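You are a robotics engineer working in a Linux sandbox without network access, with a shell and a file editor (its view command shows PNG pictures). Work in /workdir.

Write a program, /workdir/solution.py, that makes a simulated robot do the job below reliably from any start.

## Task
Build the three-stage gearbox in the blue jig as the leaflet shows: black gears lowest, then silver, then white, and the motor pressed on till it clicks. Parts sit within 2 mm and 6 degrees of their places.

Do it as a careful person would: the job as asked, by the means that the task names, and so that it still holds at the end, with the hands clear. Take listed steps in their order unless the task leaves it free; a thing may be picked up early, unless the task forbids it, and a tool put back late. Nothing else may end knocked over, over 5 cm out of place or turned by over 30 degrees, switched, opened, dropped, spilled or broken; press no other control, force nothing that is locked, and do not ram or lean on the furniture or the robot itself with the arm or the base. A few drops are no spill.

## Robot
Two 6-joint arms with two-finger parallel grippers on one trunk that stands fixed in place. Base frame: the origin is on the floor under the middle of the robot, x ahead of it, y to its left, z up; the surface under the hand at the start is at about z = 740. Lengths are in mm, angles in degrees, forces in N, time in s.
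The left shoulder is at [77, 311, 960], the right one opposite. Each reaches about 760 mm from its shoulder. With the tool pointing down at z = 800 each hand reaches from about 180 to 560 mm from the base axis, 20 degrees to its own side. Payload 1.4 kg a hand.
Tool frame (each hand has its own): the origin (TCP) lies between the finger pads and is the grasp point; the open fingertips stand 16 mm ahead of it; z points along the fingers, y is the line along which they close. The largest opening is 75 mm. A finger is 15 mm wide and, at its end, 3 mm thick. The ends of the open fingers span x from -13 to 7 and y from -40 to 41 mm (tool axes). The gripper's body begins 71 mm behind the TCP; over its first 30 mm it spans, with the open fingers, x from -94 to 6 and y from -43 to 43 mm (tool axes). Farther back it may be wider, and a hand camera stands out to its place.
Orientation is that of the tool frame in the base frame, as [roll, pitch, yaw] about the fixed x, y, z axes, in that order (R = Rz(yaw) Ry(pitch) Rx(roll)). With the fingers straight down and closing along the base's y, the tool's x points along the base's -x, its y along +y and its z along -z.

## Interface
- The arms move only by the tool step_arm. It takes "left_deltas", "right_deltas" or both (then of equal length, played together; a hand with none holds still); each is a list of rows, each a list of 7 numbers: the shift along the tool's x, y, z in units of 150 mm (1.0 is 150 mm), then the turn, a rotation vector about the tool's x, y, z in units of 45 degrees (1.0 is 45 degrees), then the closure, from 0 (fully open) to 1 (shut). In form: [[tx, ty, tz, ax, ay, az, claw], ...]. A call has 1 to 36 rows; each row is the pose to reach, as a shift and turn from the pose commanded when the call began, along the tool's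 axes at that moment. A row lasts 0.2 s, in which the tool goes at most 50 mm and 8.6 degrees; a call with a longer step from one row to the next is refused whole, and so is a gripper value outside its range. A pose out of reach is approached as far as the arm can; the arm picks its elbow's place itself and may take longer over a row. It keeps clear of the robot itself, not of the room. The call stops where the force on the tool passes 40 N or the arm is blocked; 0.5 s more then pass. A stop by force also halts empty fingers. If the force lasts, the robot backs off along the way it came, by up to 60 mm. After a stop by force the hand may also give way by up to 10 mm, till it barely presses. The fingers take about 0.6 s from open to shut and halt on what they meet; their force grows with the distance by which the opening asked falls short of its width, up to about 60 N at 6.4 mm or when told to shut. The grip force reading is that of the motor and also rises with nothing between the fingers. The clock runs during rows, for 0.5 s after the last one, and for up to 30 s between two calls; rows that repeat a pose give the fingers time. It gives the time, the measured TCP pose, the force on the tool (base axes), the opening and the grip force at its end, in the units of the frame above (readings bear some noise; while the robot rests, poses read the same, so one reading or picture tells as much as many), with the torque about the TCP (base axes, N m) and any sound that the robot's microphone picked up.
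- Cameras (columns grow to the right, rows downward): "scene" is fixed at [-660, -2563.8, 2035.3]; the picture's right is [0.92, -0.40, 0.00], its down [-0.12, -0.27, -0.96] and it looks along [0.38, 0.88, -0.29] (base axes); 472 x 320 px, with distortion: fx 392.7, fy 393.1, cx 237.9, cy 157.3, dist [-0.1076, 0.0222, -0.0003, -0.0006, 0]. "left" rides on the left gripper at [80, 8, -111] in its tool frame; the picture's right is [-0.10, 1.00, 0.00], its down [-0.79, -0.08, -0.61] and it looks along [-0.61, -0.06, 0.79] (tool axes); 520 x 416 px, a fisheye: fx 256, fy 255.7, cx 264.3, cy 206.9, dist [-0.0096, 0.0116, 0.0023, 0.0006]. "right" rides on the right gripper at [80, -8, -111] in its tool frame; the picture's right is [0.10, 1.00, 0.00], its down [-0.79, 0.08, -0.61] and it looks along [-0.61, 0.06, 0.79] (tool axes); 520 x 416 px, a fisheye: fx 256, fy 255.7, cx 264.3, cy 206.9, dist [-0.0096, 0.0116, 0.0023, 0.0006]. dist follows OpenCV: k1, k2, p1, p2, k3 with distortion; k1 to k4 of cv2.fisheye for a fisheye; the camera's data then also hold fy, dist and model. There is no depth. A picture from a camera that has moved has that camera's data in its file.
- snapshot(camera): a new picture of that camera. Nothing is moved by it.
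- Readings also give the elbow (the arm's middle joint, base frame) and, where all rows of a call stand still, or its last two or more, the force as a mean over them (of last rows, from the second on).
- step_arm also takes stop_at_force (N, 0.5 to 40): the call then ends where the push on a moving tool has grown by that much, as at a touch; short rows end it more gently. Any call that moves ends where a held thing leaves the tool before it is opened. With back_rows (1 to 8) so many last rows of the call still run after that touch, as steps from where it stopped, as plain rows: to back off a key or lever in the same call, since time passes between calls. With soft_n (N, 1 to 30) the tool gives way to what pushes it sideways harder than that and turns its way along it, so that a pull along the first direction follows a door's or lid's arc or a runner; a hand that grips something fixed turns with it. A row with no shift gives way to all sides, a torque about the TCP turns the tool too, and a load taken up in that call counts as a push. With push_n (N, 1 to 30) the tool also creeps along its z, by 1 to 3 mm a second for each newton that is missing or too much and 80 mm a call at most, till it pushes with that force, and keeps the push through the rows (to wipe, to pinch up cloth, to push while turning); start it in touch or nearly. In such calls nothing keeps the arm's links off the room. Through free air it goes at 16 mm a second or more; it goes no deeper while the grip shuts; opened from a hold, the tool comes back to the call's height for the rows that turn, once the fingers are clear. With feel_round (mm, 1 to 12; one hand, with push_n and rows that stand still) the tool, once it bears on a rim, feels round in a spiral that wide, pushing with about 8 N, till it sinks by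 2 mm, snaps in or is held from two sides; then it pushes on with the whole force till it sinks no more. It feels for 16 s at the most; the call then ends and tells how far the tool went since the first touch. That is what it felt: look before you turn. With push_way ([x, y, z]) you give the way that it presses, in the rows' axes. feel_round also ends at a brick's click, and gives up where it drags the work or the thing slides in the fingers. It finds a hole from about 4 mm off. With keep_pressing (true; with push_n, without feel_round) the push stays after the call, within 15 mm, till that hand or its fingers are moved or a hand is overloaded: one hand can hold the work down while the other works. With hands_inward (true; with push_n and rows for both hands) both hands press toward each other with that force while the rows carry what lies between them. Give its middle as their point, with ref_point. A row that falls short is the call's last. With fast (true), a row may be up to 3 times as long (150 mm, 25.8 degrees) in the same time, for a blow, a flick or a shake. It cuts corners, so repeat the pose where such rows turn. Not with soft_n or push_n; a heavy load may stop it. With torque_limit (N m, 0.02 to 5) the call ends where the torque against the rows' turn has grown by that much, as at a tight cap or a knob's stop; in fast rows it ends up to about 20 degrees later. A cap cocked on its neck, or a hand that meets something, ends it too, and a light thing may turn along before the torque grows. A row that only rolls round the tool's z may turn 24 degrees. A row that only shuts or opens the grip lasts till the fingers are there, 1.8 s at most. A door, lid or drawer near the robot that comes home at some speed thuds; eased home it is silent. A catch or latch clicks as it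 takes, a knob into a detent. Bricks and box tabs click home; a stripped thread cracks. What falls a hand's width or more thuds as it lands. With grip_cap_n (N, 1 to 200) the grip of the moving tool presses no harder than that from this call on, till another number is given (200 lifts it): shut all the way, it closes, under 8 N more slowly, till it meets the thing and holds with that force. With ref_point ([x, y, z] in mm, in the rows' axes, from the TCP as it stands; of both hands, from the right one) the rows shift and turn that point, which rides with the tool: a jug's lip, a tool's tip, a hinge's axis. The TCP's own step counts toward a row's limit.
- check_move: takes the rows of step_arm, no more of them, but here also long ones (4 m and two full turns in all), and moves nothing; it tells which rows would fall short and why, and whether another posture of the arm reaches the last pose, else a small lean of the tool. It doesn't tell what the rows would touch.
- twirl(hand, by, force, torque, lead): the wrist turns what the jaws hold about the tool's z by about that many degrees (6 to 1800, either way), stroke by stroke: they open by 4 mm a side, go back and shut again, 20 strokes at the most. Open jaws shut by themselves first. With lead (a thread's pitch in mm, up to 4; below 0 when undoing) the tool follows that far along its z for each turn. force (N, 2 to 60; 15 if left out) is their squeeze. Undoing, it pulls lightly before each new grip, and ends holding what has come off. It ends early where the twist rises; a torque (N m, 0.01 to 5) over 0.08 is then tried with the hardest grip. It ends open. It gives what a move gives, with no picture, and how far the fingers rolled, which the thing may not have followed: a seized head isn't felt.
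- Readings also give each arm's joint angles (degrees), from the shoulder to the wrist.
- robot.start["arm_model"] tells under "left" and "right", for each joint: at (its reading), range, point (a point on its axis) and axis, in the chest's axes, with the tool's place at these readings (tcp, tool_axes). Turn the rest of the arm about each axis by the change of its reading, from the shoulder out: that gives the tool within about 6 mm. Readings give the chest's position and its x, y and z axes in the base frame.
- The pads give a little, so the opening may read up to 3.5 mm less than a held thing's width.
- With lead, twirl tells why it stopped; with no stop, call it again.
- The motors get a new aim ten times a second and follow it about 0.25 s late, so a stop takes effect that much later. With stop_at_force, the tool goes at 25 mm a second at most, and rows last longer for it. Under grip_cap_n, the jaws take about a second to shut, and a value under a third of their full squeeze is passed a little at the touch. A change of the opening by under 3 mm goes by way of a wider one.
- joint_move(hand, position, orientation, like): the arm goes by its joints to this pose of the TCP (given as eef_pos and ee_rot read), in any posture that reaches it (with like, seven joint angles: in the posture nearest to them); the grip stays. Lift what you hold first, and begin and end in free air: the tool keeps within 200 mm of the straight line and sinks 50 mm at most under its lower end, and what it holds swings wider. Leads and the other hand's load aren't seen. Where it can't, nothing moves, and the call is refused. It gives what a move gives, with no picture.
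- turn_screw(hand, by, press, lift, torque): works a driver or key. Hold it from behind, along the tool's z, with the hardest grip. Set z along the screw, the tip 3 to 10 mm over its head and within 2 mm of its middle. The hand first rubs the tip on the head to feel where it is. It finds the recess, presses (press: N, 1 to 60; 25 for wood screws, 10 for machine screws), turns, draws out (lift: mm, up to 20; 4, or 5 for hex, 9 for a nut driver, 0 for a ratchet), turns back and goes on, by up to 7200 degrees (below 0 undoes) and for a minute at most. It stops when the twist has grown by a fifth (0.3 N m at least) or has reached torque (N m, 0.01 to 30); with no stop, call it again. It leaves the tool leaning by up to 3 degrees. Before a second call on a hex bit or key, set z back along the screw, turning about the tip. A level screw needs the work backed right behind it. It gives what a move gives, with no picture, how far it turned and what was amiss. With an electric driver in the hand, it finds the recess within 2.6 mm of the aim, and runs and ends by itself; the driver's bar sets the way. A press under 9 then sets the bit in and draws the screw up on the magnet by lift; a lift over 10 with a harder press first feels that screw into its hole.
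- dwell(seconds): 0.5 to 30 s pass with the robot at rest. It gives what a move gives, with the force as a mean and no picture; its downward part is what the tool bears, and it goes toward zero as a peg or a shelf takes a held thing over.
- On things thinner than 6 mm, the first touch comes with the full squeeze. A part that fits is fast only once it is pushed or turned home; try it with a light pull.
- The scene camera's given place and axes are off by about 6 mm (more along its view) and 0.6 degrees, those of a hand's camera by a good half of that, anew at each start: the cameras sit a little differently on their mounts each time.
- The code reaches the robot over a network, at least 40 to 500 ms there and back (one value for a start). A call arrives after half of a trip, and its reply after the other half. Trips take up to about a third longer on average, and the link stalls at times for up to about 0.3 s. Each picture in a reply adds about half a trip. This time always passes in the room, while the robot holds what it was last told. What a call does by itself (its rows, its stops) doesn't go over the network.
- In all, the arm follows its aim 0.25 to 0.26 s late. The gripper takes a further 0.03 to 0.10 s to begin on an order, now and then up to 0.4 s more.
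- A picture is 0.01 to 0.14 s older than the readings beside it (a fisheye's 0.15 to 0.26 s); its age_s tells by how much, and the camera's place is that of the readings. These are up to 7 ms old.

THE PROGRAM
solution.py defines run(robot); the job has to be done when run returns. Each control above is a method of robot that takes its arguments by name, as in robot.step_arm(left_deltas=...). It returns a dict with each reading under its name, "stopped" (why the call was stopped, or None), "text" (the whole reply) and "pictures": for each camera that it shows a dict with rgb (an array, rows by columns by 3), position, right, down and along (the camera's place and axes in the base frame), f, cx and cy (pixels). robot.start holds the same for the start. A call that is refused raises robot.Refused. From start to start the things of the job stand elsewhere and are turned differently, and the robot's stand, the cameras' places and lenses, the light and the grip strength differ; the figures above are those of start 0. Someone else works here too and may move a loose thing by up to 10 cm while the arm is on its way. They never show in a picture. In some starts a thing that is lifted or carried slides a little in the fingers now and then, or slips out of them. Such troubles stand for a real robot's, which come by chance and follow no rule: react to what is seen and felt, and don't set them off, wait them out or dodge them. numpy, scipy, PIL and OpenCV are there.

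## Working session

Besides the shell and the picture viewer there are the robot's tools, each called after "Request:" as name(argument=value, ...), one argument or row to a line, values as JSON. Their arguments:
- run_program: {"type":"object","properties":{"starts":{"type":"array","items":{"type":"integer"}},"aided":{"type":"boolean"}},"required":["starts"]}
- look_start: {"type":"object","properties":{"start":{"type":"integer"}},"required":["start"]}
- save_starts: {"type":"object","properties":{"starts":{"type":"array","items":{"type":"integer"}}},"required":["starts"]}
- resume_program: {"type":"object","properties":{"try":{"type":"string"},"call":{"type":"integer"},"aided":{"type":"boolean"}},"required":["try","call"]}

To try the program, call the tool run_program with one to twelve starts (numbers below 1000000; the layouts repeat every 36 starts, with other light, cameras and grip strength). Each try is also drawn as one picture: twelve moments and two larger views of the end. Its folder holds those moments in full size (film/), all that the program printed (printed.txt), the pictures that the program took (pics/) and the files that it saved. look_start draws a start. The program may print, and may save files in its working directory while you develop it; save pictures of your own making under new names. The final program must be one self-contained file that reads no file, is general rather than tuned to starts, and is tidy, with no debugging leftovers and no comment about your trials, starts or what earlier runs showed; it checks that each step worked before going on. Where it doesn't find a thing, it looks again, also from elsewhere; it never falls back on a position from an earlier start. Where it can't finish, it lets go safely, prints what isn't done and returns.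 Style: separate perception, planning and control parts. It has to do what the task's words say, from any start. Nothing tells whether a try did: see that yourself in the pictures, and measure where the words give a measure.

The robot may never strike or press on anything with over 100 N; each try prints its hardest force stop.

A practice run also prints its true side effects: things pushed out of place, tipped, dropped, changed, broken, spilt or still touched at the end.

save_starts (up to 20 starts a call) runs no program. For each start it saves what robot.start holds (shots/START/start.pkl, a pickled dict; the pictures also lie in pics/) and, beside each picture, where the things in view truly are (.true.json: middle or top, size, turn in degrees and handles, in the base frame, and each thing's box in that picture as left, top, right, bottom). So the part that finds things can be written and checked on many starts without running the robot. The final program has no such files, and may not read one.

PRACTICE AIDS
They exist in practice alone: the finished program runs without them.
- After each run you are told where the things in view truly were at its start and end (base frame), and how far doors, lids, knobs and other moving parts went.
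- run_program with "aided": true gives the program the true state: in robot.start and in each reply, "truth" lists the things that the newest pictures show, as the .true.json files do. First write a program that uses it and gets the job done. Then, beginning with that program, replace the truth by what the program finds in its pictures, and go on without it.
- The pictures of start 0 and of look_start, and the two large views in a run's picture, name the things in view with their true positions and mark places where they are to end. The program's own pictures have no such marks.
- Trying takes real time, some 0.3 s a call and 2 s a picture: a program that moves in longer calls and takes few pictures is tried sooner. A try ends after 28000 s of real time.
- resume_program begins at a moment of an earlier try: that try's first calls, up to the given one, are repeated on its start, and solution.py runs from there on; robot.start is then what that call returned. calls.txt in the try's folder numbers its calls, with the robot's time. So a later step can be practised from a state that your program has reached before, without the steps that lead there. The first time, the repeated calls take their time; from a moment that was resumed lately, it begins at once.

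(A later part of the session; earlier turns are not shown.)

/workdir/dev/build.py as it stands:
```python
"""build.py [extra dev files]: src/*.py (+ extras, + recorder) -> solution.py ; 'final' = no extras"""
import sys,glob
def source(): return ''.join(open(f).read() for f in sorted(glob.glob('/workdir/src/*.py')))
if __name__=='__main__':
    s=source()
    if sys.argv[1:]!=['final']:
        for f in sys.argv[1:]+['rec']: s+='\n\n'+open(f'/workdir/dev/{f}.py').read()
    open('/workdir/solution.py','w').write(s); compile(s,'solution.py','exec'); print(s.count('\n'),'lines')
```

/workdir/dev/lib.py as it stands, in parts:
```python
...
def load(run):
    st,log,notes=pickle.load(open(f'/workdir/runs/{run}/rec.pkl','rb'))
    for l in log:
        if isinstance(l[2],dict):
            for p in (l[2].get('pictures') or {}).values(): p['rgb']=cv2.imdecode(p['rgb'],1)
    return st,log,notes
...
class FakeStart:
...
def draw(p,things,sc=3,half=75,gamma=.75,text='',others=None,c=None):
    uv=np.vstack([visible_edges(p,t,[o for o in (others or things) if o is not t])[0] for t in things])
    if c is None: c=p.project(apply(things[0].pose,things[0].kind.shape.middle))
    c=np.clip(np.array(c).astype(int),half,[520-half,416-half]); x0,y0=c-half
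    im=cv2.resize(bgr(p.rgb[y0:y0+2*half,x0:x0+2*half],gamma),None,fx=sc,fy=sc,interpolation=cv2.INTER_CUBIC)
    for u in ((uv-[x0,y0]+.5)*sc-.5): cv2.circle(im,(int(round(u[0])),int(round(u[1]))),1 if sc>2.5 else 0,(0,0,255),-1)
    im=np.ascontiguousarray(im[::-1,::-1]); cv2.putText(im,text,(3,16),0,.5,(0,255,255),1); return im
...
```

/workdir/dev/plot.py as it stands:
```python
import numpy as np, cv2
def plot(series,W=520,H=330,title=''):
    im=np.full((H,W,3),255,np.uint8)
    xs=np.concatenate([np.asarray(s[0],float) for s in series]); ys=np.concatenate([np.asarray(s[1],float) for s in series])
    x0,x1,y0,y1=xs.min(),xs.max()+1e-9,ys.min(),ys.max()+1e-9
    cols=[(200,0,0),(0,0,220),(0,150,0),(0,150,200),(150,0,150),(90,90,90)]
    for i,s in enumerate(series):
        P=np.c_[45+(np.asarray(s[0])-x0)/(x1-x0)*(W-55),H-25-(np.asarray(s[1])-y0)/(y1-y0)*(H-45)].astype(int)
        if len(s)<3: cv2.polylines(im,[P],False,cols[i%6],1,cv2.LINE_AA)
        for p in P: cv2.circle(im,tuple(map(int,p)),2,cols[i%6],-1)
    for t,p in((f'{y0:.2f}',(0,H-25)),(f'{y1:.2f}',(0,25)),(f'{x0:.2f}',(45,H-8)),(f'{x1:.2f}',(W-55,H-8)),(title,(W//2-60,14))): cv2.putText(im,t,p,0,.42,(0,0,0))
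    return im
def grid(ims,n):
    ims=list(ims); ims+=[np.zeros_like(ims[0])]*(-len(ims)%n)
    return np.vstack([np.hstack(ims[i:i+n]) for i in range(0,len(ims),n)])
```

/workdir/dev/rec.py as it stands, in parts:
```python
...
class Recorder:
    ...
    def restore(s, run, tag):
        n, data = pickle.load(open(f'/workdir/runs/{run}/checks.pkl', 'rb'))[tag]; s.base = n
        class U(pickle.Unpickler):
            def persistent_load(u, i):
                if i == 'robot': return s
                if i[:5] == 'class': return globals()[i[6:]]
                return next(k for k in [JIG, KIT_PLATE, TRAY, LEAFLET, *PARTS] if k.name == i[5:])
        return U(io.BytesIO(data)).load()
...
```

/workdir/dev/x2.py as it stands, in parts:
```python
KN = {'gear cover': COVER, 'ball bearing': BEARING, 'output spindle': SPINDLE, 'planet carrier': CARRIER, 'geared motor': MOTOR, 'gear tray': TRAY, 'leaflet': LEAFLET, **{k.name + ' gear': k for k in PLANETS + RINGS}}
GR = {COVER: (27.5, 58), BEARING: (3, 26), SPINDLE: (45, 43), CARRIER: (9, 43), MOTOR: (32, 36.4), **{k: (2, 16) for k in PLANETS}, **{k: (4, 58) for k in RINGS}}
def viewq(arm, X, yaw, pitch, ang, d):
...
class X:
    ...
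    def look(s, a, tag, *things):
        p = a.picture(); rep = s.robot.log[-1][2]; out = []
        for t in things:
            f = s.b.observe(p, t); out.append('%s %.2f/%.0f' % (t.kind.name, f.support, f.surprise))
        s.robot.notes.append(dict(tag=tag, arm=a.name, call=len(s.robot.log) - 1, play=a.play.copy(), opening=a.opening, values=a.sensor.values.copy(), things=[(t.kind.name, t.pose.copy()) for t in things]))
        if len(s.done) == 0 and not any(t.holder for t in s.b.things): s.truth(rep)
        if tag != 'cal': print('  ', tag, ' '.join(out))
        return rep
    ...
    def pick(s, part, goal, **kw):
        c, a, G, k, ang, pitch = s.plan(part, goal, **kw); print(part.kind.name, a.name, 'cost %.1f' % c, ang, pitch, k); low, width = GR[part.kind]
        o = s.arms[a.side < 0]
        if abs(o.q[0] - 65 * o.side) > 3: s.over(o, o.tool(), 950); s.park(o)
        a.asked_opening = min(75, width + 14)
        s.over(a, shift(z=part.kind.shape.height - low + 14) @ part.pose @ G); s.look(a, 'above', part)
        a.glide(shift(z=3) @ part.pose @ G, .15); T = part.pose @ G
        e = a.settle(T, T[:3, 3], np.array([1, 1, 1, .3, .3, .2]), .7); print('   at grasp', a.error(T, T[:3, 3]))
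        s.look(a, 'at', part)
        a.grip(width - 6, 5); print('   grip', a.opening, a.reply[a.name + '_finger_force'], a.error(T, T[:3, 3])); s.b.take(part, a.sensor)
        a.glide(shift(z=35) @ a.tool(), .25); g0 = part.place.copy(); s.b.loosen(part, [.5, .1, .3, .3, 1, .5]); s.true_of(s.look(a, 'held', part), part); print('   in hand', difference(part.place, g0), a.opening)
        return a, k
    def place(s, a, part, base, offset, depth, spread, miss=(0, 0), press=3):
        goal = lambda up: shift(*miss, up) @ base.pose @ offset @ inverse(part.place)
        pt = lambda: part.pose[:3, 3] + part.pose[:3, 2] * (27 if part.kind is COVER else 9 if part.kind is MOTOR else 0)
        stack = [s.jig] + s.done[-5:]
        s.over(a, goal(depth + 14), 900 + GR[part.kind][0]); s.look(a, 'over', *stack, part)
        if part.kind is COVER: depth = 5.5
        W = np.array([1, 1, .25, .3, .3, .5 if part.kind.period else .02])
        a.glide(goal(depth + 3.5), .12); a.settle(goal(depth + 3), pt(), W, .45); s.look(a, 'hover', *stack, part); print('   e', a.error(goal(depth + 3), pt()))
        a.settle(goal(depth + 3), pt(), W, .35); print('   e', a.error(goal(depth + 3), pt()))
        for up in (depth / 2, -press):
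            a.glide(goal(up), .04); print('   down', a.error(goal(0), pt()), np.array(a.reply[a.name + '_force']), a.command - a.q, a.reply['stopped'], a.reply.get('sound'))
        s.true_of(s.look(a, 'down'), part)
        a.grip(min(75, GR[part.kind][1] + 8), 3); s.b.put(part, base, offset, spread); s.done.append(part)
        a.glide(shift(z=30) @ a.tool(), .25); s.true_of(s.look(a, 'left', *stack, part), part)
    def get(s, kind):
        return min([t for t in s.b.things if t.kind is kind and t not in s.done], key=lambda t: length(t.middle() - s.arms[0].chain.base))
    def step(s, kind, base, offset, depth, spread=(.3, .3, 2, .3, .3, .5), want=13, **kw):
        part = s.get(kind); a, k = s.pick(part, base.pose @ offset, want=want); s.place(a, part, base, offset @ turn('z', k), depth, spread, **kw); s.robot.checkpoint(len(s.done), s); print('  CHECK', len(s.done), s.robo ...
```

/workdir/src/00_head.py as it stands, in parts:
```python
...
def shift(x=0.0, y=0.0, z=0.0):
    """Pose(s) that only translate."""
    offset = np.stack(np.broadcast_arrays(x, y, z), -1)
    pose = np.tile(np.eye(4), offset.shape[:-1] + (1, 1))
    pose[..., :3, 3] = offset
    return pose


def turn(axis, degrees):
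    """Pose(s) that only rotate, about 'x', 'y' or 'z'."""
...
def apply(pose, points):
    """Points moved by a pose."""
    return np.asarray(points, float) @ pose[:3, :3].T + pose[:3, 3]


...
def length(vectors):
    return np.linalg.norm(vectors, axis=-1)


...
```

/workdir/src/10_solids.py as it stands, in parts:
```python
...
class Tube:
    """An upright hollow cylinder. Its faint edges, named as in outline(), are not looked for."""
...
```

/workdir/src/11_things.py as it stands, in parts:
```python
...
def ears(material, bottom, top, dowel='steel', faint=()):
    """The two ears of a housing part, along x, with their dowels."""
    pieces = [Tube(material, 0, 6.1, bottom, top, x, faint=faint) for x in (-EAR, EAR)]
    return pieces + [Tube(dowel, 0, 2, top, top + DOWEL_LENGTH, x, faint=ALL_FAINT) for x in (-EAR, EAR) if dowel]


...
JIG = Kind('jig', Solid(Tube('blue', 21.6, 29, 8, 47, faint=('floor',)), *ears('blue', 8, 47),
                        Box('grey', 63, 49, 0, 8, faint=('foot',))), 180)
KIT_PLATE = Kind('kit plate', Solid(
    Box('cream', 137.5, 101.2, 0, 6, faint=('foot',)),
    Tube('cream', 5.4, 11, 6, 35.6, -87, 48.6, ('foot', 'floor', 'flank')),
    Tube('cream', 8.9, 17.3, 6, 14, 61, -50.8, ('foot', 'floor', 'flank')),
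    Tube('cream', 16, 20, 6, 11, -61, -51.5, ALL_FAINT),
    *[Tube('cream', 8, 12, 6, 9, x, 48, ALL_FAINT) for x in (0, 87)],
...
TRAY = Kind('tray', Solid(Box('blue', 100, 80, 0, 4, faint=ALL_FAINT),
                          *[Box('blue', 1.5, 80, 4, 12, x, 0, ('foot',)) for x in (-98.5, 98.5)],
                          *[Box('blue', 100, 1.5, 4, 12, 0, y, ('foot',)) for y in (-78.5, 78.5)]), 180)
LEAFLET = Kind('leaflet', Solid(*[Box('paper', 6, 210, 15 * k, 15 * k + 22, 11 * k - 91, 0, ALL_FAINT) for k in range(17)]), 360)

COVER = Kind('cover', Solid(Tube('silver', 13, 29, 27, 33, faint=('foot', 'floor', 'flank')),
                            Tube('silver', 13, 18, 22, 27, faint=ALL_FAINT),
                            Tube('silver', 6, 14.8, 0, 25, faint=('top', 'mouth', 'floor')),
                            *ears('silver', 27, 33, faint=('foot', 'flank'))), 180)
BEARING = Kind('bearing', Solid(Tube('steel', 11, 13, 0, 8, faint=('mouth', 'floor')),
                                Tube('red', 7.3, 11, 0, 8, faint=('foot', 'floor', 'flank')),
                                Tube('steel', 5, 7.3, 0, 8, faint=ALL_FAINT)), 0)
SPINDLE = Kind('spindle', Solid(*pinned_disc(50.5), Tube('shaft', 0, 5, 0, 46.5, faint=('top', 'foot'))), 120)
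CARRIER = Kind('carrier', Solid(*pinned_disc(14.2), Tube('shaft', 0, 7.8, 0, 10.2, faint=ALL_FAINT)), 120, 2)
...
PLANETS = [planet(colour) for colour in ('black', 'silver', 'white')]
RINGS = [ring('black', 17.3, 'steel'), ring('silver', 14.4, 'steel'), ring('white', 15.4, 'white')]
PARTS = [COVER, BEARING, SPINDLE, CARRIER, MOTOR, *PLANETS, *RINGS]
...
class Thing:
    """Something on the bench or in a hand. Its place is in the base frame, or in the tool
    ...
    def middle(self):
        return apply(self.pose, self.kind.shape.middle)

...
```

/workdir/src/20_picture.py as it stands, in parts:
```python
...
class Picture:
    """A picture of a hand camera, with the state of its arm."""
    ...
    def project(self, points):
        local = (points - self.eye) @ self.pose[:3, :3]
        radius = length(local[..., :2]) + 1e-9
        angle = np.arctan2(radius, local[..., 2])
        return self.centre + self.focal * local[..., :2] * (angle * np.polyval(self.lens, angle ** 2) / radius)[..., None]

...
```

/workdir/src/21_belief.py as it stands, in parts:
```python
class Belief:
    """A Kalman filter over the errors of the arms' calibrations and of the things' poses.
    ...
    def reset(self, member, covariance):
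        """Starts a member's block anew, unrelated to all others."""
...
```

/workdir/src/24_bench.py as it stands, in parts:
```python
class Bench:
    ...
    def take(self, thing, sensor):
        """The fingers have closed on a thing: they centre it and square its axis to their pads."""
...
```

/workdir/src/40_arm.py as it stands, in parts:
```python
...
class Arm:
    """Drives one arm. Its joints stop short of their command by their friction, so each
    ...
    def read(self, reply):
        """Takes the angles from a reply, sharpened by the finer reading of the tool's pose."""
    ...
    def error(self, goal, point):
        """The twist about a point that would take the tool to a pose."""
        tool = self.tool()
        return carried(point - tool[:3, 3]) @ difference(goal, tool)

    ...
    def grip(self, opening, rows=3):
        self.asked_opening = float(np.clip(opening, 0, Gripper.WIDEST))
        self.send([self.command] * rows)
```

Request:
run_program(
  starts=[14],
  aided=true,
)

```text
start 14: the program ran to its end; ended at 106 s after 56 calls; force stops 0; side effects: none; picture: runs/013_start14/film.png
truly, at the start (base frame, mm): gear cover middle [391.0, -92.0, 759.0], turned 180.0 degrees; ball bearing middle [455.0, -546.0, 744.0], turned -111.0 degrees; output spindle middle [310.0, 154.0, 770.0], turned -158.0 degrees; black planet gear middle [592.0, -184.0, 745.0], turned -171.0 degrees; black planet gear middle [648.0, -420.0, 745.0], turned 30.0 degrees; black planet gear middle [529.0, -591.0, 745.0], turned -5.0 degrees; black ring gear middle [337.0, 5.0, 752.0], turned 80.0 degrees; planet carrier middle [292.0, -149.0, 752.0], turned -147.0 degrees; silver planet gear middle [624.0, -198.0, 745.0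], turned -98.0 degrees; silver planet gear middle [557.0, -70.0, 745.0], turned 16.0 degrees; silver planet gear middle [681.0, -596.0, 745.0], turned 117.0 degrees; silver ring gear middle [312.0, -521.0, 750.0], turned -88.0 degrees; planet carrier middle [476.0, -38.0, 752.0], turned -70.0 degrees; white planet gear middle [435.0, -246.0, 745.0], turned -21.0 degrees; white planet gear middle [541.0, -235.0, 745.0], turned 7.0 degrees; white planet gear middle [389.0, -326.0, 749.0], turned 1.0 degrees
truly, at the end (base frame, mm): gear cover middle [475.0, -150.0, 782.0], turned 90.0 degrees; ball bearing middle [455.0, -546.0, 744.0], turned -111.0 degrees; output spindle middle [310.0, 154.0, 770.0], turned -158.0 degrees; black planet gear middle [592.0, -184.0, 745.0], turned -171.0 degrees; black planet gear middle [648.0, -420.0, 745.0], turned 30.0 degrees; black planet gear middle [529.0, -591.0, 745.0], turned -5.0 degrees; black ring gear middle [337.0, 5.0, 752.0], turned 80.0 degrees; planet carrier middle [292.0, -149.0, 752.0], turned -147.0 degrees; silver planet gear middle [624.0, -198.0, 745.0], turned -98.0 degrees; silver planet gear middle [557.0, -70.0, 745.0], turned 16.0 degrees; silver ring gear middle [312.0, -521.0, 750.0], turned -88.0 degrees; planet carrier middle [476.0, -38.0, 752.0], turned -70.0 degrees; white planet gear middle [435.0, -246.0, 745.0], turned -21.0 degrees; white planet gear middle [541.0, -235.0, 745.0], turned 7.0 degrees; white planet gear middle [389.0, -326.0, 749.0], turned 1.0 degrees; white ring gear middle [277.0, -354.0, 750.0], turned 69.0 degrees
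CHECK 0 25 [ 476.45 -149.51  740.  ] 20
cover right cost 1.9 240 13 0
   above cover 0.83/4
   at grasp [-0.13  0.07  1.27 -0.06 -0.2   0.41]
   at cover 0.81/9
   grip 56.8 41.5 [ 2.06  0.18  1.61  0.06 -0.62  0.39]
   held cover 0.77/11
    truth [386.0, -93.0, 789.0] [769.0, 810.0] 180.0 1 est [385.82 -93.6  770.09] -179.8 2.2
   in hand [ 1.59 -0.05 -0.39  0.45  1.7   0.15] 56.8
   over jig 0.88/1 cover 0.68/7
   hover jig 0.88/2 cover 0.67/6
   e [ 1.03  0.1   2.68  0.05 -0.09 -0.27]
   e [ 0.85  0.41  2.24 -0.1   0.25 -0.06]
   down [ 1.1  -0.22 -5.68 -0.05  0.03  0.08] [-7.7 -3.1  1.7] [-0.23  1.48 -1.12 -0.6   0.67  0.5 ] None None
   down [ 1.42  0.3  -2.73 -0.05 -0.17  0.03] [2.3 2.9 6.7] [-0.2   1.69  1.13 -2.06  0.77 -0.54] None None
   down 
    truth [475.0, -150.0, 782.0] [762.0, 801.0] 89.0 0 est [ 475.07 -149.71  762.69] 90.3 0.2
   left jig 0.96/3 cover 0.77/13
    truth [475.0, -150.0, 782.0] [762.0, 801.0] 90.0 0 est [ 476.35 -149.33  762.33] 91.2 0.5
  CHECK 1 56
calls 56 pics 16 real 208 cpu 3
```

```bash
cd /workdir; cat >> dev/lib.py <<'EOF'
KINDS={k.name:k for k in [JIG,KIT_PLATE,TRAY,LEAFLET,*PARTS]}
def shots(run,start=None):
    st,log,notes=load(run); st0=load(start)[0] if start else st; B=Belief(); arms={n:Arm(FakeStart(st0),n,B) for n in('right','left')}; out=[]
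    import copy
    for n in notes:
        if not isinstance(n,dict): continue
        sen=copy.copy(arms[n['arm']].sensor); sen.values=n['values']; rep=log[n['call']][2]
        p=Picture(rep['pictures'][n['arm']],sen,n['play'],n['opening']); p.tag=n['tag']; p.name=n['arm']; p.truth=rep.get('truth'); p.things=[Thing(KINDS[k],T) for k,T in n['things']]; p.call=n['call']; out.append(p)
    return out
def crop(p,sc=3,half=60,marks=True,gamma=.75):
    c=p.project(p.things[-1].middle()) if p.things else p.project(apply(p.tool,[0,0,14]))
    ts=p.things if marks and p.things else [Thing(PLANETS[0],shift(z=-1000))]
    return draw(p,ts,sc,half,gamma,f'{p.call} {p.tag}',c=c)
EOF
cat > dev/sh.py <<'EOF'
from lib import *
import argparse; ap=argparse.ArgumentParser(); ap.add_argument('run'); ap.add_argument('--st'); ap.add_argument('--half',type=int,default=60); ap.add_argument('--sc',type=float,default=2.5); ap.add_argument('--cols',type=int,default=5); ap.add_argument('--no',action='store_true'); ap.add_argument('--tags'); ap.add_argument('--sl',default=':')
a=ap.parse_args(); P=[p for p in shots(a.run,a.st) if (p.tag in a.tags.split(',') if a.tags else p.tag!='cal')]; P=eval(f'P[{a.sl}]')
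cv2.imwrite('/workdir/view/a.png',grid([crop(p,a.sc,a.half,not a.no) for p in P],a.cols))
EOF
cd dev; python3 sh.py 013_start14 --half 90 --sc 2 --cols 4
```

```text
(no output)
```

View /workdir/view/a.png

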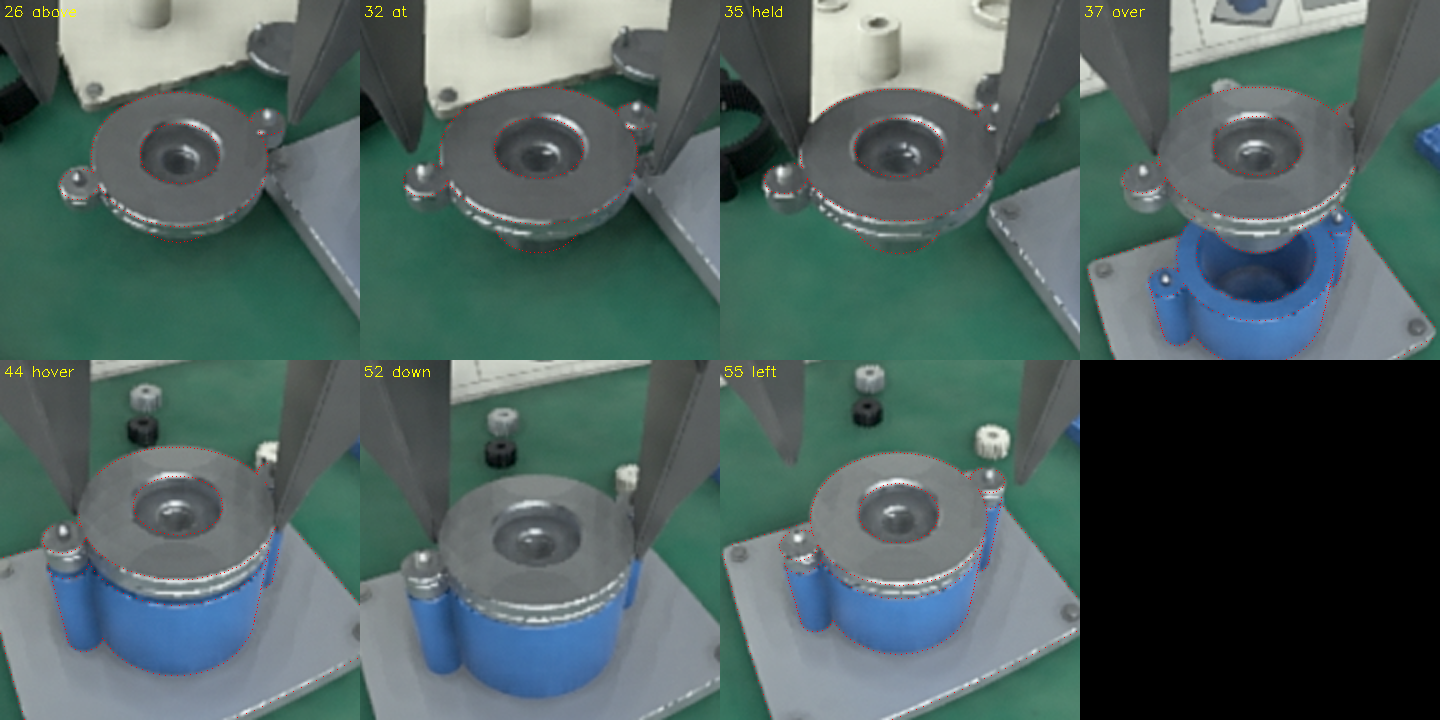

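```bash
cd /workdir; tail -32 runs/013_start14/calls.txt | cut -c1-150 | head -14; python3 - <<'EOF'
p='/workdir/src/11_things.py'; s=open(p).read()
s=s.replace("Tube('silver', 13, 29, 27, 33,","Tube('silver', 13, 29, 25, 33,").replace("Tube('silver', 13, 18, 22, 27,","Tube('silver', 13, 18, 22, 25,").replace("ears('silver', 27, 33,","ears('silver', 25, 33,")
open(p,'w').write(s)
p='/workdir/dev/x2.py'; s=open(p).read()
s=s.replace("COVER: (27.5, 58)","COVER: (25.5, 58)").replace("(27 if part.kind","(25 if part.kind")
s=s.replace("        a.grip(width - 6, 5); print(","        s.b.take(part, a.sensor); a.grip(width - 6, 5); print(").replace("a.error(T, T[:3, 3])); s.b.take(part, a.sensor)","a.error(T, T[:3, 3]))")
open(p,'w').write(s)
EOF
cat > dev/y.py <<'EOF'
def run(robot):
    s = robot.restore('013_start14', 1); cover = s.done[0]
    bearing = s.step(BEARING, cover, shift(z=25), 8)
    sp = s.step(SPINDLE, cover, shift(z=35 - 46.5) @ turn('z', -90), 44.5, spread=(.3, .3, 2, .5, .5, 3))
    for k in range(3): s.step(PLANETS[0], sp, turn('z', 120 * k) @ shift(16, 0, 50.5), 9.5)
    s.step(RINGS[0], cover, shift(z=33), 5.5)
EOF
python3 dev/build.py x2 y
```

```text
25 57.5 s step_arm
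26 61.5 s step_arm
27 61.7 s snapshot
28 64.1 s step_arm
29 65.4 s step_arm
30 66.8 s step_arm
31 68.1 s step_arm
32 69.6 s step_arm
33 69.8 s snapshot
34 71.9 s step_arm
35 74.2 s step_arm
36 74.4 s snapshot
37 80.7 s step_arm
38 80.8 s snapshot
1075 lines
```

Request:
resume_program(
  try="013_start14",
  call=56,
  aided=true,
)

```text
start 14: the program ran to its end; ended at 387 s after 159 calls; force stops 0; side effects: none; picture: runs/014_start14/film.png
truly, at the start (base frame, mm): gear cover middle [391.0, -92.0, 759.0], turned 180.0 degrees; ball bearing middle [455.0, -546.0, 744.0], turned -111.0 degrees; output spindle middle [310.0, 154.0, 770.0], turned -158.0 degrees; black planet gear middle [592.0, -184.0, 745.0], turned -171.0 degrees; black planet gear middle [648.0, -420.0, 745.0], turned 30.0 degrees; black planet gear middle [529.0, -591.0, 745.0], turned -5.0 degrees; black ring gear middle [337.0, 5.0, 752.0], turned 80.0 degrees; planet carrier middle [292.0, -149.0, 752.0], turned -147.0 degrees; silver planet gear middle [624.0, -198.0, 745.0], turned -98.0 degrees; silver planet gear middle [557.0, -70.0, 745.0], turned 16.0 degrees; silver planet gear middle [681.0, -596.0, 745.0], turned 117.0 degrees; silver ring gear middle [312.0, -521.0, 750.0], turned -88.0 degrees; planet carrier middle [476.0, -38.0, 752.0], turned -70.0 degrees; white planet gear middle [435.0, -246.0, 745.0], turned -21.0 degrees; white planet gear middle [541.0, -235.0, 745.0], turned 7.0 degrees; white planet gear middle [389.0, -326.0, 749.0], turned 1.0 degrees
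truly, at the end (base frame, mm): gear cover middle [475.0, -150.0, 781.0], turned 90.0 degrees; ball bearing middle [497.0, -617.0, 744.0], turned -106.0 degrees; output spindle middle [329.0, 179.0, 754.0], turned 170.0 degrees; black planet gear middle [467.0, -164.0, 801.0], turned -157.0 degrees; black planet gear middle [468.0, -137.0, 801.0], turned 63.0 degrees; black planet gear middle [490.0, -150.0, 801.0], turned 43.0 degrees; black ring gear middle [475.0, -150.0, 808.0], turned 91.0 degrees; planet carrier middle [292.0, -149.0, 752.0], turned -147.0 degrees; silver planet gear middle [624.0, -198.0, 745.0], turned -98.0 degrees; silver planet gear middle [557.0, -70.0, 745.0], turned 16.0 degrees; silver planet gear middle [681.0, -596.0, 745.0], turned 117.0 degrees; silver ring gear middle [312.0, -521.0, 750.0], turned -88.0 degrees; planet carrier middle [476.0, -38.0, 752.0], turned -70.0 degrees; white planet gear middle [435.0, -246.0, 745.0], turned -21.0 degrees; white planet gear middle [541.0, -235.0, 745.0], turned 7.0 degrees; white planet gear middle [389.0, -326.0, 749.0], turned 1.0 degrees
t grasp [ 1.79 -1.04  1.6  -0.48 -0.14 -0.66]
   at black planet 0.83/2
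   grip 13.8 32.3 [ 1.76 -0.85  1.86 -0.5  -0.15 -0.45]
   held black planet 0.92/2
    truth [648.0, -420.0, 777.0] [772.0, 782.0] 30.0 0 est [ 647.87 -419.92  772.34] 30.0 1.1
   in hand [-0.71  0.   -0.14  0.06  0.46 -0.18] 13.8
   over jig 0.96/13 cover 0.83/2 bearing 0.00/inf spindle 0.39/11 black planet 0.70/3 black planet 0.79/4 black planet 0.84/1
   hover jig 0.96/12 cover 0.78/2 bearing 0.00/inf spindle 0.37/3 black planet 0.76/2 black planet 0.75/6 black planet 0.83/1
   e [ 0.45 -1.1   0.69 -0.22 -0.22  0.41]
   e [ 0.29 -0.01  1.08  0.54  0.04 -0.76]
   down [ 0.25 -0.21 -5.17  0.17  0.01 -0.13] [0.  0.9 3.3] [-0.25  1.1   0.89 -1.26  0.18  0.67] None None
   down [-1.52 -0.64  1.64 -0.2   0.29  0.07] [-0.4  0.6  4.2] [-0.23  1.1   0.95 -0.96 -0.35  0.47] None None
   down 
    truth [468.0, -136.0, 801.0] [796.0, 807.0] 63.0 3 est [ 467.62 -136.02  795.78] 62.7 1.3
   left jig 0.98/2 cover 0.87/2 bearing 0.00/inf spindle 0.40/4 black planet 0.74/1 black planet 0.86/6 black planet 0.77/3
    truth [468.0, -136.0, 801.0] [796.0, 806.0] 63.0 0 est [ 466.19 -136.67  796.92] 62.7 0.7
  CHECK 6 192
black ring right cost 0.4 310 13 0
   above black ring 0.64/14
   at grasp [ 0.17 -0.35 -0.25 -0.38 -0.31  0.45]
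   at black ring 0.71/11
   grip 56.9 41.3 [-0.04  0.03 -0.16 -0.34 -0.37  0.5 ]
   held black ring 0.70/2
    truth [334.0, 3.0, 784.0] [772.0, 796.0] 80.0 1 est [334.54   3.33 772.82] 80.6 0.6
   in hand [-0.35 -0.1  -0.31  0.18 -1.16 -0.39] 56.9
   over jig 0.90/3 bearing 0.00/inf spindle 0.40/2 black planet 0.81/0 black planet 0.48/4 black planet 0.48/10 black ring 0.65/11
   hover jig 0.91/14 bearing 0.00/inf spindle 0.19/0 black planet 0.49/2 black planet 0.34/3 black planet 0.16/2 black ring 0.58/3
   e [ 0.27  0.87  1.48 -0.44 -0.31  0.11]
   e [ 0.02 -0.19  2.81 -0.66 -0.12 -0.16]
   down [-0.03  0.58 -1.98 -0.24 -0.22  0.26] [-2.7 -2.4  2.1] [ 0.37  0.85  0.87 -1.07  0.8   0.46] None None
   down [-0.23  0.38 -1.56 -0.22 -0.16  0.23] [2.4 0.9 6.8] [ 0.34  1.29  1.4  -1.98  0.75 -0.46] None None
   down 
    truth [475.0, -150.0, 808.0] [796.0, 820.0] 90.0 1 est [ 475.56 -149.88  796.65] 90.5 0.8
   left jig 0.92/1 bearing 0.00/inf spindle 0.16/0 black planet 0.35/2 black planet 0.35/3 black planet 0.20/1 black ring 0.59/13
    truth [475.0, -150.0, 808.0] [796.0, 819.0] 91.0 0 est [ 475.77 -149.72  796.48] 90.3 0.3
  CHECK 7 215
calls 159 pics 42 real 573 cpu 13
```

```bash
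cd /workdir; head -42 runs/014_start14/printed.txt; cd dev; python3 sh.py 014_start14 --st 013_start14 --half 60 --sc 1.7 --cols 7 --no
```

```text
bearing right cost 257.3 80 20 200
   above bearing 0.11/0
   at grasp [ 0.27 -0.65 -0.65 -0.01  0.21 -1.02]
   at bearing 0.11/7
   grip 19.9 0.1 [ 1.05 -0.88 -0.17 -0.08  0.04 -1.  ]
   held bearing 0.14/4
    truth [497.0, -617.0, 744.0] [740.0, 748.0] -106.0 0 est [ 455.28 -545.42  774.3 ] -110.9 0.1
   in hand [0. 0. 0. 0. 0. 0.] 19.9
   over jig 0.96/8 cover 0.76/7 bearing 0.26/15
   hover jig 0.95/3 cover 0.78/4 bearing 0.38/5
   e [ 0.14 -0.76  1.57  0.09  0.33 -0.82]
   e [ 0.13 -0.46  2.89  0.71  0.32 -6.87]
   down [-2.15 -0.35 -3.52  0.03  0.52  0.15] [-3.1 -1.3  2.2] [-0.3   1.07 -0.02 -0.31  0.3   0.54] None None
   down [-2.15 -0.59 -0.22 -0.02  0.47  0.22] [2.  1.  5.7] [-0.34  1.42  1.04 -1.01 -0.8   0.34] None None
   down 
    truth [497.0, -617.0, 744.0] [740.0, 748.0] -106.0 0 est [ 478.34 -148.93  787.25] -69.1 1.3
   left jig 0.96/3 cover 0.30/10 bearing 0.32/1
    truth [497.0, -617.0, 744.0] [740.0, 748.0] -106.0 0 est [ 476.23 -149.62  787.02] -68.9 0.9
  CHECK 2 86
spindle right cost 59.4 130 20 240
   above spindle 0.25/1
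   at grasp [-0.46 -0.56  0.57 -0.12  0.32 -0.1 ]
   at spindle 0.33/5
   grip 21.5 0.2 [ 0.05 -0.15  0.84 -0.11  0.04 -0.12]
   held spindle 0.34/2
    truth [329.0, 179.0, 754.0] [716.0, 793.0] 170.0 70 est [307.55 148.72 767.93] -68.1 1.0
   in hand [0. 0. 0. 0. 0. 0.] 21.5
   over jig 0.95/3 cover 0.30/4 bearing 0.23/0 spindle 0.39/4
   hover jig 0.95/1 cover 0.20/4 bearing 0.25/5 spindle 0.39/3
   e [-0.39 -0.16  2.25 -0.3  -0.11 -0.14]
   e [-0.39 -0.16  2.25 -0.3  -0.11 -0.14]
   down [  0.61   0.37 -21.76  -0.31  -0.25   0.29] [0.8 0.6 2.5] [ 0.36  0.98  0.54 -0.95  0.81  0.39] None None
   down [-0.86  0.41  2.42 -0.11 -0.01 -0.14] [3.6 0.6 6. ] [ 0.3   0.98  0.77 -1.02  0.69 -0.4 ] None None
   down 
    truth [329.0, 179.0, 754.0] [716.0, 793.0] 170.0 70 est [ 477.58 -150.23  748.11] -118.8 0.8
   left jig 0.97/2 cover 0.89/3 bearing 0.00/inf spindle 0.30/10
    truth [329.0, 179.0, 754.0] [716.0, 793.0] 170.0 70 est [ 476.64 -149.8   750.58] -119.0 0.9
  CHECK 3 112
black planet right cost 26.4 180 20 320
   above black planet 0.63/3
   at grasp [-1.25 -0.31 -3.25 -0.39  0.1   0.35]
   at black planet 0.67/4
```

View /workdir/view/a.png

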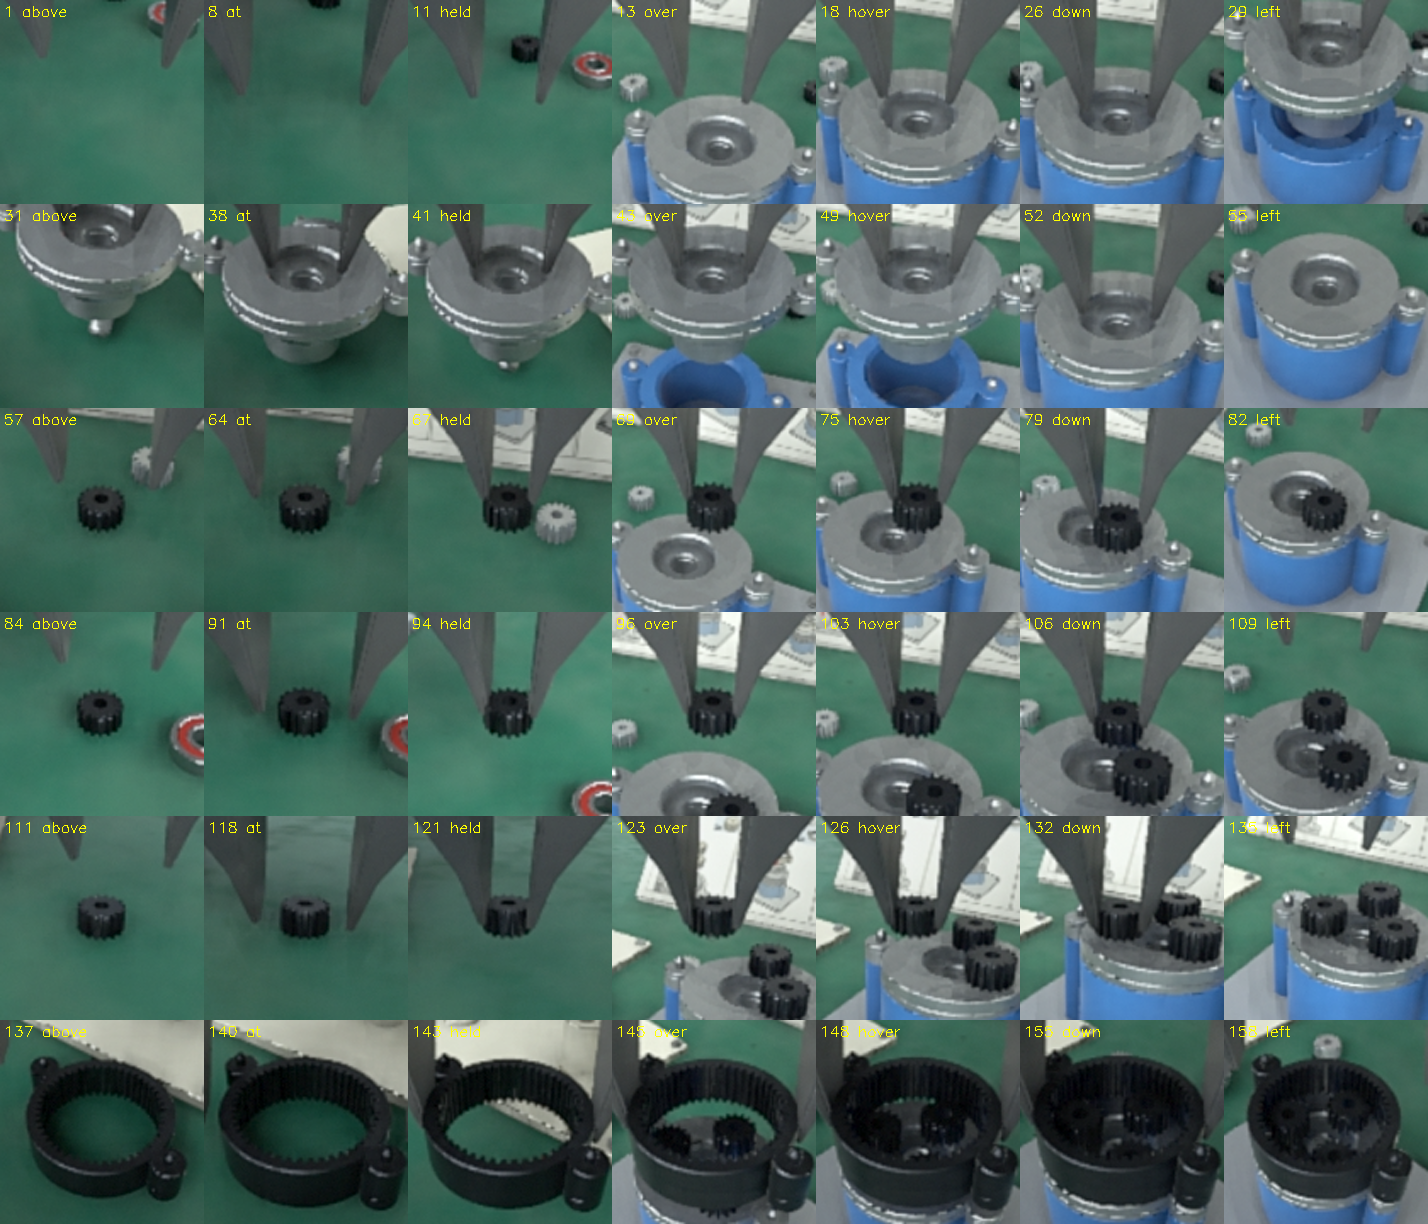

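```bash
cd /workdir
python3 - <<'EOF'
p='/workdir/dev/x2.py'; s=open(p).read()
s=s.replace("s.look(a, 'above', part)\n","""rep = s.look(a, 'above', part)
        u = min([u for u in rep['truth'] if KN[u['name']] is part.kind], key=lambda u: length(part.middle() - u['centre']))
        if length(part.middle()[:2] - u['centre'][:2]) > 6:
            print('   MOVED'); part.place = shift(*u['centre'][:2], u['foot_top_z'][0]) @ turn('z', u['yaw'] + (90 if part.kind in (SPINDLE, CARRIER) else 0)); s.b.belief.reset(part, np.diag([2, 2, .3, .1, .1, 2]) ** 2); return s.pick(part, goal, **kw)
""")
s=s.replace("stack = [s.jig] + s.done[-5:]","stack = [s.jig] + [t for t in s.done[-4:] if t.kind is not BEARING]")
s=s.replace("a.grip(min(75, GR[part.kind][1] + 8), 3)","a.grip(min(75, GR[part.kind][1] + 6), 3)")
s=s.replace("COVER: (25.5, 58)","COVER: (26.5, 58)")
open(p,'w').write(s)
EOF
cat > dev/y.py <<'EOF'
def run(robot):
    s = robot.restore('013_start14', 1); cover = s.done[0]
    bearing = s.step(BEARING, cover, shift(z=26), 8, press=0)
    sp = s.step(SPINDLE, cover, shift(z=37 - 46.5) @ turn('z', -90), 44.5, spread=(.3, .3, 2, .5, .5, 3))
    for k in range(3): s.step(PLANETS[0], sp, turn('z', 120 * k) @ shift(16, 0, 50.5), 9.5)
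EOF
python3 dev/build.py x2 y
```

```text
1077 lines
```

Request:
resume_program(
  try="013_start14",
  call=56,
  aided=true,
)

```text
start 14: the program ran to its end; ended at 344 s after 139 calls; force stops 0; side effects: none; picture: runs/015_start14/film.png
truly, at the start (base frame, mm): gear cover middle [391.0, -92.0, 759.0], turned 180.0 degrees; ball bearing middle [455.0, -546.0, 744.0], turned -111.0 degrees; output spindle middle [310.0, 154.0, 770.0], turned -158.0 degrees; black planet gear middle [592.0, -184.0, 745.0], turned -171.0 degrees; black planet gear middle [648.0, -420.0, 745.0], turned 30.0 degrees; black planet gear middle [529.0, -591.0, 745.0], turned -5.0 degrees; black ring gear middle [337.0, 5.0, 752.0], turned 80.0 degrees; planet carrier middle [292.0, -149.0, 752.0], turned -147.0 degrees; silver planet gear middle [624.0, -198.0, 745.0], turned -98.0 degrees; silver planet gear middle [557.0, -70.0, 745.0], turned 16.0 degrees; silver planet gear middle [681.0, -596.0, 745.0], turned 117.0 degrees; silver ring gear middle [312.0, -521.0, 750.0], turned -88.0 degrees; planet carrier middle [476.0, -38.0, 752.0], turned -70.0 degrees; white planet gear middle [435.0, -246.0, 745.0], turned -21.0 degrees; white planet gear middle [541.0, -235.0, 745.0], turned 7.0 degrees; white planet gear middle [389.0, -326.0, 749.0], turned 1.0 degrees
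truly, at the end (base frame, mm): gear cover middle [475.0, -151.0, 781.0], turned 90.0 degrees; output spindle middle [475.0, -150.0, 783.0], turned 152.0 degrees; black planet gear middle [468.0, -164.0, 809.0], turned -157.0 degrees; black planet gear middle [467.0, -136.0, 809.0], turned 82.0 degrees; black planet gear middle [492.0, -149.0, 809.0], turned 37.0 degrees; black ring gear middle [337.0, 5.0, 752.0], turned 80.0 degrees; planet carrier middle [292.0, -149.0, 752.0], turned -147.0 degrees; silver planet gear middle [624.0, -198.0, 745.0], turned -98.0 degrees; planet carrier middle [476.0, -38.0, 752.0], turned -70.0 degrees; white planet gear middle [435.0, -246.0, 745.0], turned -21.0 degrees; white planet gear middle [541.0, -235.0, 745.0], turned 7.0 degrees; white ring gear middle [277.0, -354.0, 750.0], turned 69.0 degrees; geared motor middle [659.0, 173.0, 778.0], turned -46.0 degrees; gear tray middle [462.0, -387.0, 746.0], turned -86.0 degrees; leaflet middle [762.0, -156.0, 873.0], turned -87.0 degrees
ack planet 0.61/2
    truth [467.0, -164.0, 809.0] [804.0, 814.0] -159.0 0 est [ 467.06 -163.86  803.24] -159.4 1.1
  CHECK 4 142
black planet right cost 26.4 340 20 40
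   above black planet 0.63/3
   at grasp [-1.74  0.79  1.    0.31  0.59  0.49]
   at black planet 0.58/3
   grip 13.5 32.3 [-1.81  0.57  1.54  0.24  0.56  0.83]
   held black planet 0.70/4
    truth [529.0, -590.0, 778.0] [773.0, 783.0] -6.0 0 est [ 530.32 -591.21  773.36] -5.3 1.1
   in hand [ 0.26  0.16 -0.14  0.19  0.94 -0.32] 13.5
   over jig 0.95/3 cover 0.83/3 spindle 0.59/1 black planet 0.51/1 black planet 0.82/1
   hover jig 0.96/1 cover 0.82/3 spindle 0.62/0 black planet 0.51/2 black planet 0.68/3
   e [ 0.84  0.68  2.59 -0.03 -0.24  4.43]
   e [-0.18  0.2  -2.5  -0.59  0.22  5.11]
   down [ 0.58  0.43 -7.72  0.1   0.35  0.23] [-1.5 -0.4  4.4] [-0.2   1.86  0.44 -0.95 -0.84 -0.68] None None
   down [-1.14 -0.34 -7.18 -0.09  0.73 -0.38] [-3.3 -0.9  7.7] [-0.22  2.51  1.06 -1.8  -0.61 -0.16] None None
   down 
    truth [490.0, -151.0, 818.0] [812.0, 823.0] 39.0 4 est [ 491.95 -149.28  810.37] 41.1 1.9
   left jig 0.90/3 cover 0.79/3 spindle 0.54/3 black planet 0.53/1 black planet 0.50/2
    truth [492.0, -150.0, 809.0] [804.0, 814.0] 36.0 0 est [ 491.03 -149.82  804.54] 40.7 1.1
  CHECK 5 171
black planet right cost 33.4 320 34 320
   above black planet 0.72/2
   at grasp [-0.57  0.08  0.35 -0.25  0.49 -0.17]
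   at black planet 0.83/3
   grip 13.9 32.5 [-0.88 -0.08  0.76 -0.23  0.52 -0.05]
   held black planet 0.91/1
    truth [647.0, -419.0, 776.0] [771.0, 781.0] 30.0 1 est [ 647.5  -418.85  771.84] 29.8 1.3
   in hand [-0.01  0.04 -0.34  0.04  0.77 -0.11] 13.9
   over jig 0.93/2 spindle 0.72/0 black planet 0.60/2 black planet 0.66/8 black planet 0.82/2
   hover jig 0.92/2 spindle 0.71/2 black planet 0.64/3 black planet 0.62/2 black planet 0.88/1
   e [ 0.18  0.15  2.18  0.27  0.21 -0.55]
   e [ 0.18  0.15  2.18  0.27  0.21 -0.55]
   down [ 0.4  -0.74 -3.74 -0.14  0.03  0.06] [ 1.3 -1.1  3.6] [ 0.18  1.22  0.63 -0.56 -0.32  0.62] None None
   down [-0.21 -1.23 -0.05 -0.31  0.25 -0.22] [-1.4 -0.4  6.6] [ 0.16  1.73  0.84 -1.06 -0.09 -0.5 ] None None
   down 
    truth [467.0, -136.0, 809.0] [804.0, 815.0] 82.0 3 est [ 467.31 -134.81  802.76] 80.9 1.5
   left jig 0.94/3 spindle 0.67/1 black planet 0.54/3 black planet 0.61/7 black planet 0.57/3
    truth [467.0, -136.0, 809.0] [804.0, 814.0] 82.0 0 est [ 466.75 -135.77  803.99] 80.7 1.1
  CHECK 6 195
calls 139 pics 36 real 518 cpu 11
```

```bash
cd /workdir; head -48 runs/015_start14/printed.txt; cd dev; python3 sh.py 015_start14 --st 013_start14 --half 55 --sc 2.2 --cols 6 --no --tags at,held,over,hover,down,left
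```

```text
bearing right cost 239.1 80 20 200
   above bearing 0.12/1
   MOVED
bearing right cost 239.1 70 20 220
   above bearing 0.83/4
   at grasp [-1.61  0.75  0.69 -0.2   0.03 -1.14]
   at bearing 0.83/2
   grip 24.7 31.5 [-1.21  0.81  0.53 -0.22  0.05 -1.2 ]
   held bearing 0.84/5
    truth [497.0, -616.0, 774.0] [770.0, 778.0] -105.0 1 est [ 499.05 -617.79  770.79] -105.9 0.3
   in hand [-0.37  0.21  0.09  0.02 -0.8  -0.02] 24.7
   over jig 0.95/1 cover 0.79/10 bearing 0.85/5
   hover jig 0.96/2 cover 0.78/5 bearing 0.83/4
   e [-0.68 -0.16  1.36  0.35  0.43 -0.79]
   e [-0.32 -0.16  2.41 -0.02  0.33  1.73]
   down [-1.55 -0.39 -4.58 -0.03  0.45 -0.12] [-1.3  0.1  3.1] [-0.24  1.2   0.26 -0.55 -0.56 -0.46] None None
   down [-2.68 -0.91 -2.74 -0.33  0.72 -0.05] [-1.7 -0.4  5.3] [-0.2   1.46  0.83 -0.5  -0.47  0.52] None None
   down 
    truth [475.0, -151.0, 798.0] [794.0, 802.0] -49.0 1 est [ 477.99 -148.06  790.66] -49.1 1.4
   left jig 0.97/2 cover 0.72/4 bearing 0.70/3
    truth [475.0, -150.0, 795.0] [791.0, 799.0] -49.0 0 est [ 475.5  -149.16  789.2 ] -49.1 0.7
  CHECK 2 83
spindle right cost 18.5 130 20 240
   above spindle 0.74/2
   at grasp [-0.2   0.14  1.12 -0.14 -0.16  0.22]
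   at spindle 0.78/10
   grip 41.7 31.7 [ 1.67 -0.58  1.17 -0.15 -0.29  0.12]
   held spindle 0.80/39
    truth [308.0, 151.0, 798.0] [767.0, 829.0] -158.0 2 est [308.7  151.64 767.88] -67.9 1.3
   in hand [-0.99 -0.75  0.4   1.46 -0.52 -0.  ] 41.7
   over jig 0.97/2 cover 0.66/3 spindle 0.64/6
   hover jig 0.96/1 cover 0.68/3 spindle 0.65/1
   e [-0.58 -0.14 -1.04 -0.27  0.23  0.16]
   e [ 0.34  0.25 -1.1  -0.25  0.14  0.17]
   down [  1.27   0.57 -20.82  -0.17  -0.15   0.43] [0.2 1.  2.5] [ 0.08  1.25  0.2  -0.53  0.61  0.2 ] None None
   down [ 0.24  0.56  0.05  0.01 -0.17 -0.05] [-2.2 -1.   5.6] [ 0.31  1.43  0.94 -1.53  0.7  -0.43] None None
   down 
    truth [475.0, -151.0, 783.0] [753.0, 814.0] 151.0 1 est [ 475.84 -150.05  752.55] -118.8 0.7
   left jig 0.94/1 cover 0.75/6 spindle 0.61/3
    truth [475.0, -151.0, 783.0] [753.0, 813.0] 151.0 0 est [ 476.1  -149.84  752.48] -119.0 1.0
  CHECK 3 112
black planet right cost 26.4 180 20 320
   above black planet 0.73/3
   at grasp [-0.3  -0.63  1.92 -0.36  0.23 -0.94]
   at black planet 0.67/2
   grip 14.0 31.7 [-0.48 -0.43  2.06 -0.16  0.27 -1.21]
   held black planet 0.78/3
    truth [591.0, -183.0, 777.0] [772.0, 782.0] -170.0 1 est [ 592.58 -183.56  771.6 ] -170.4 1.1
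```

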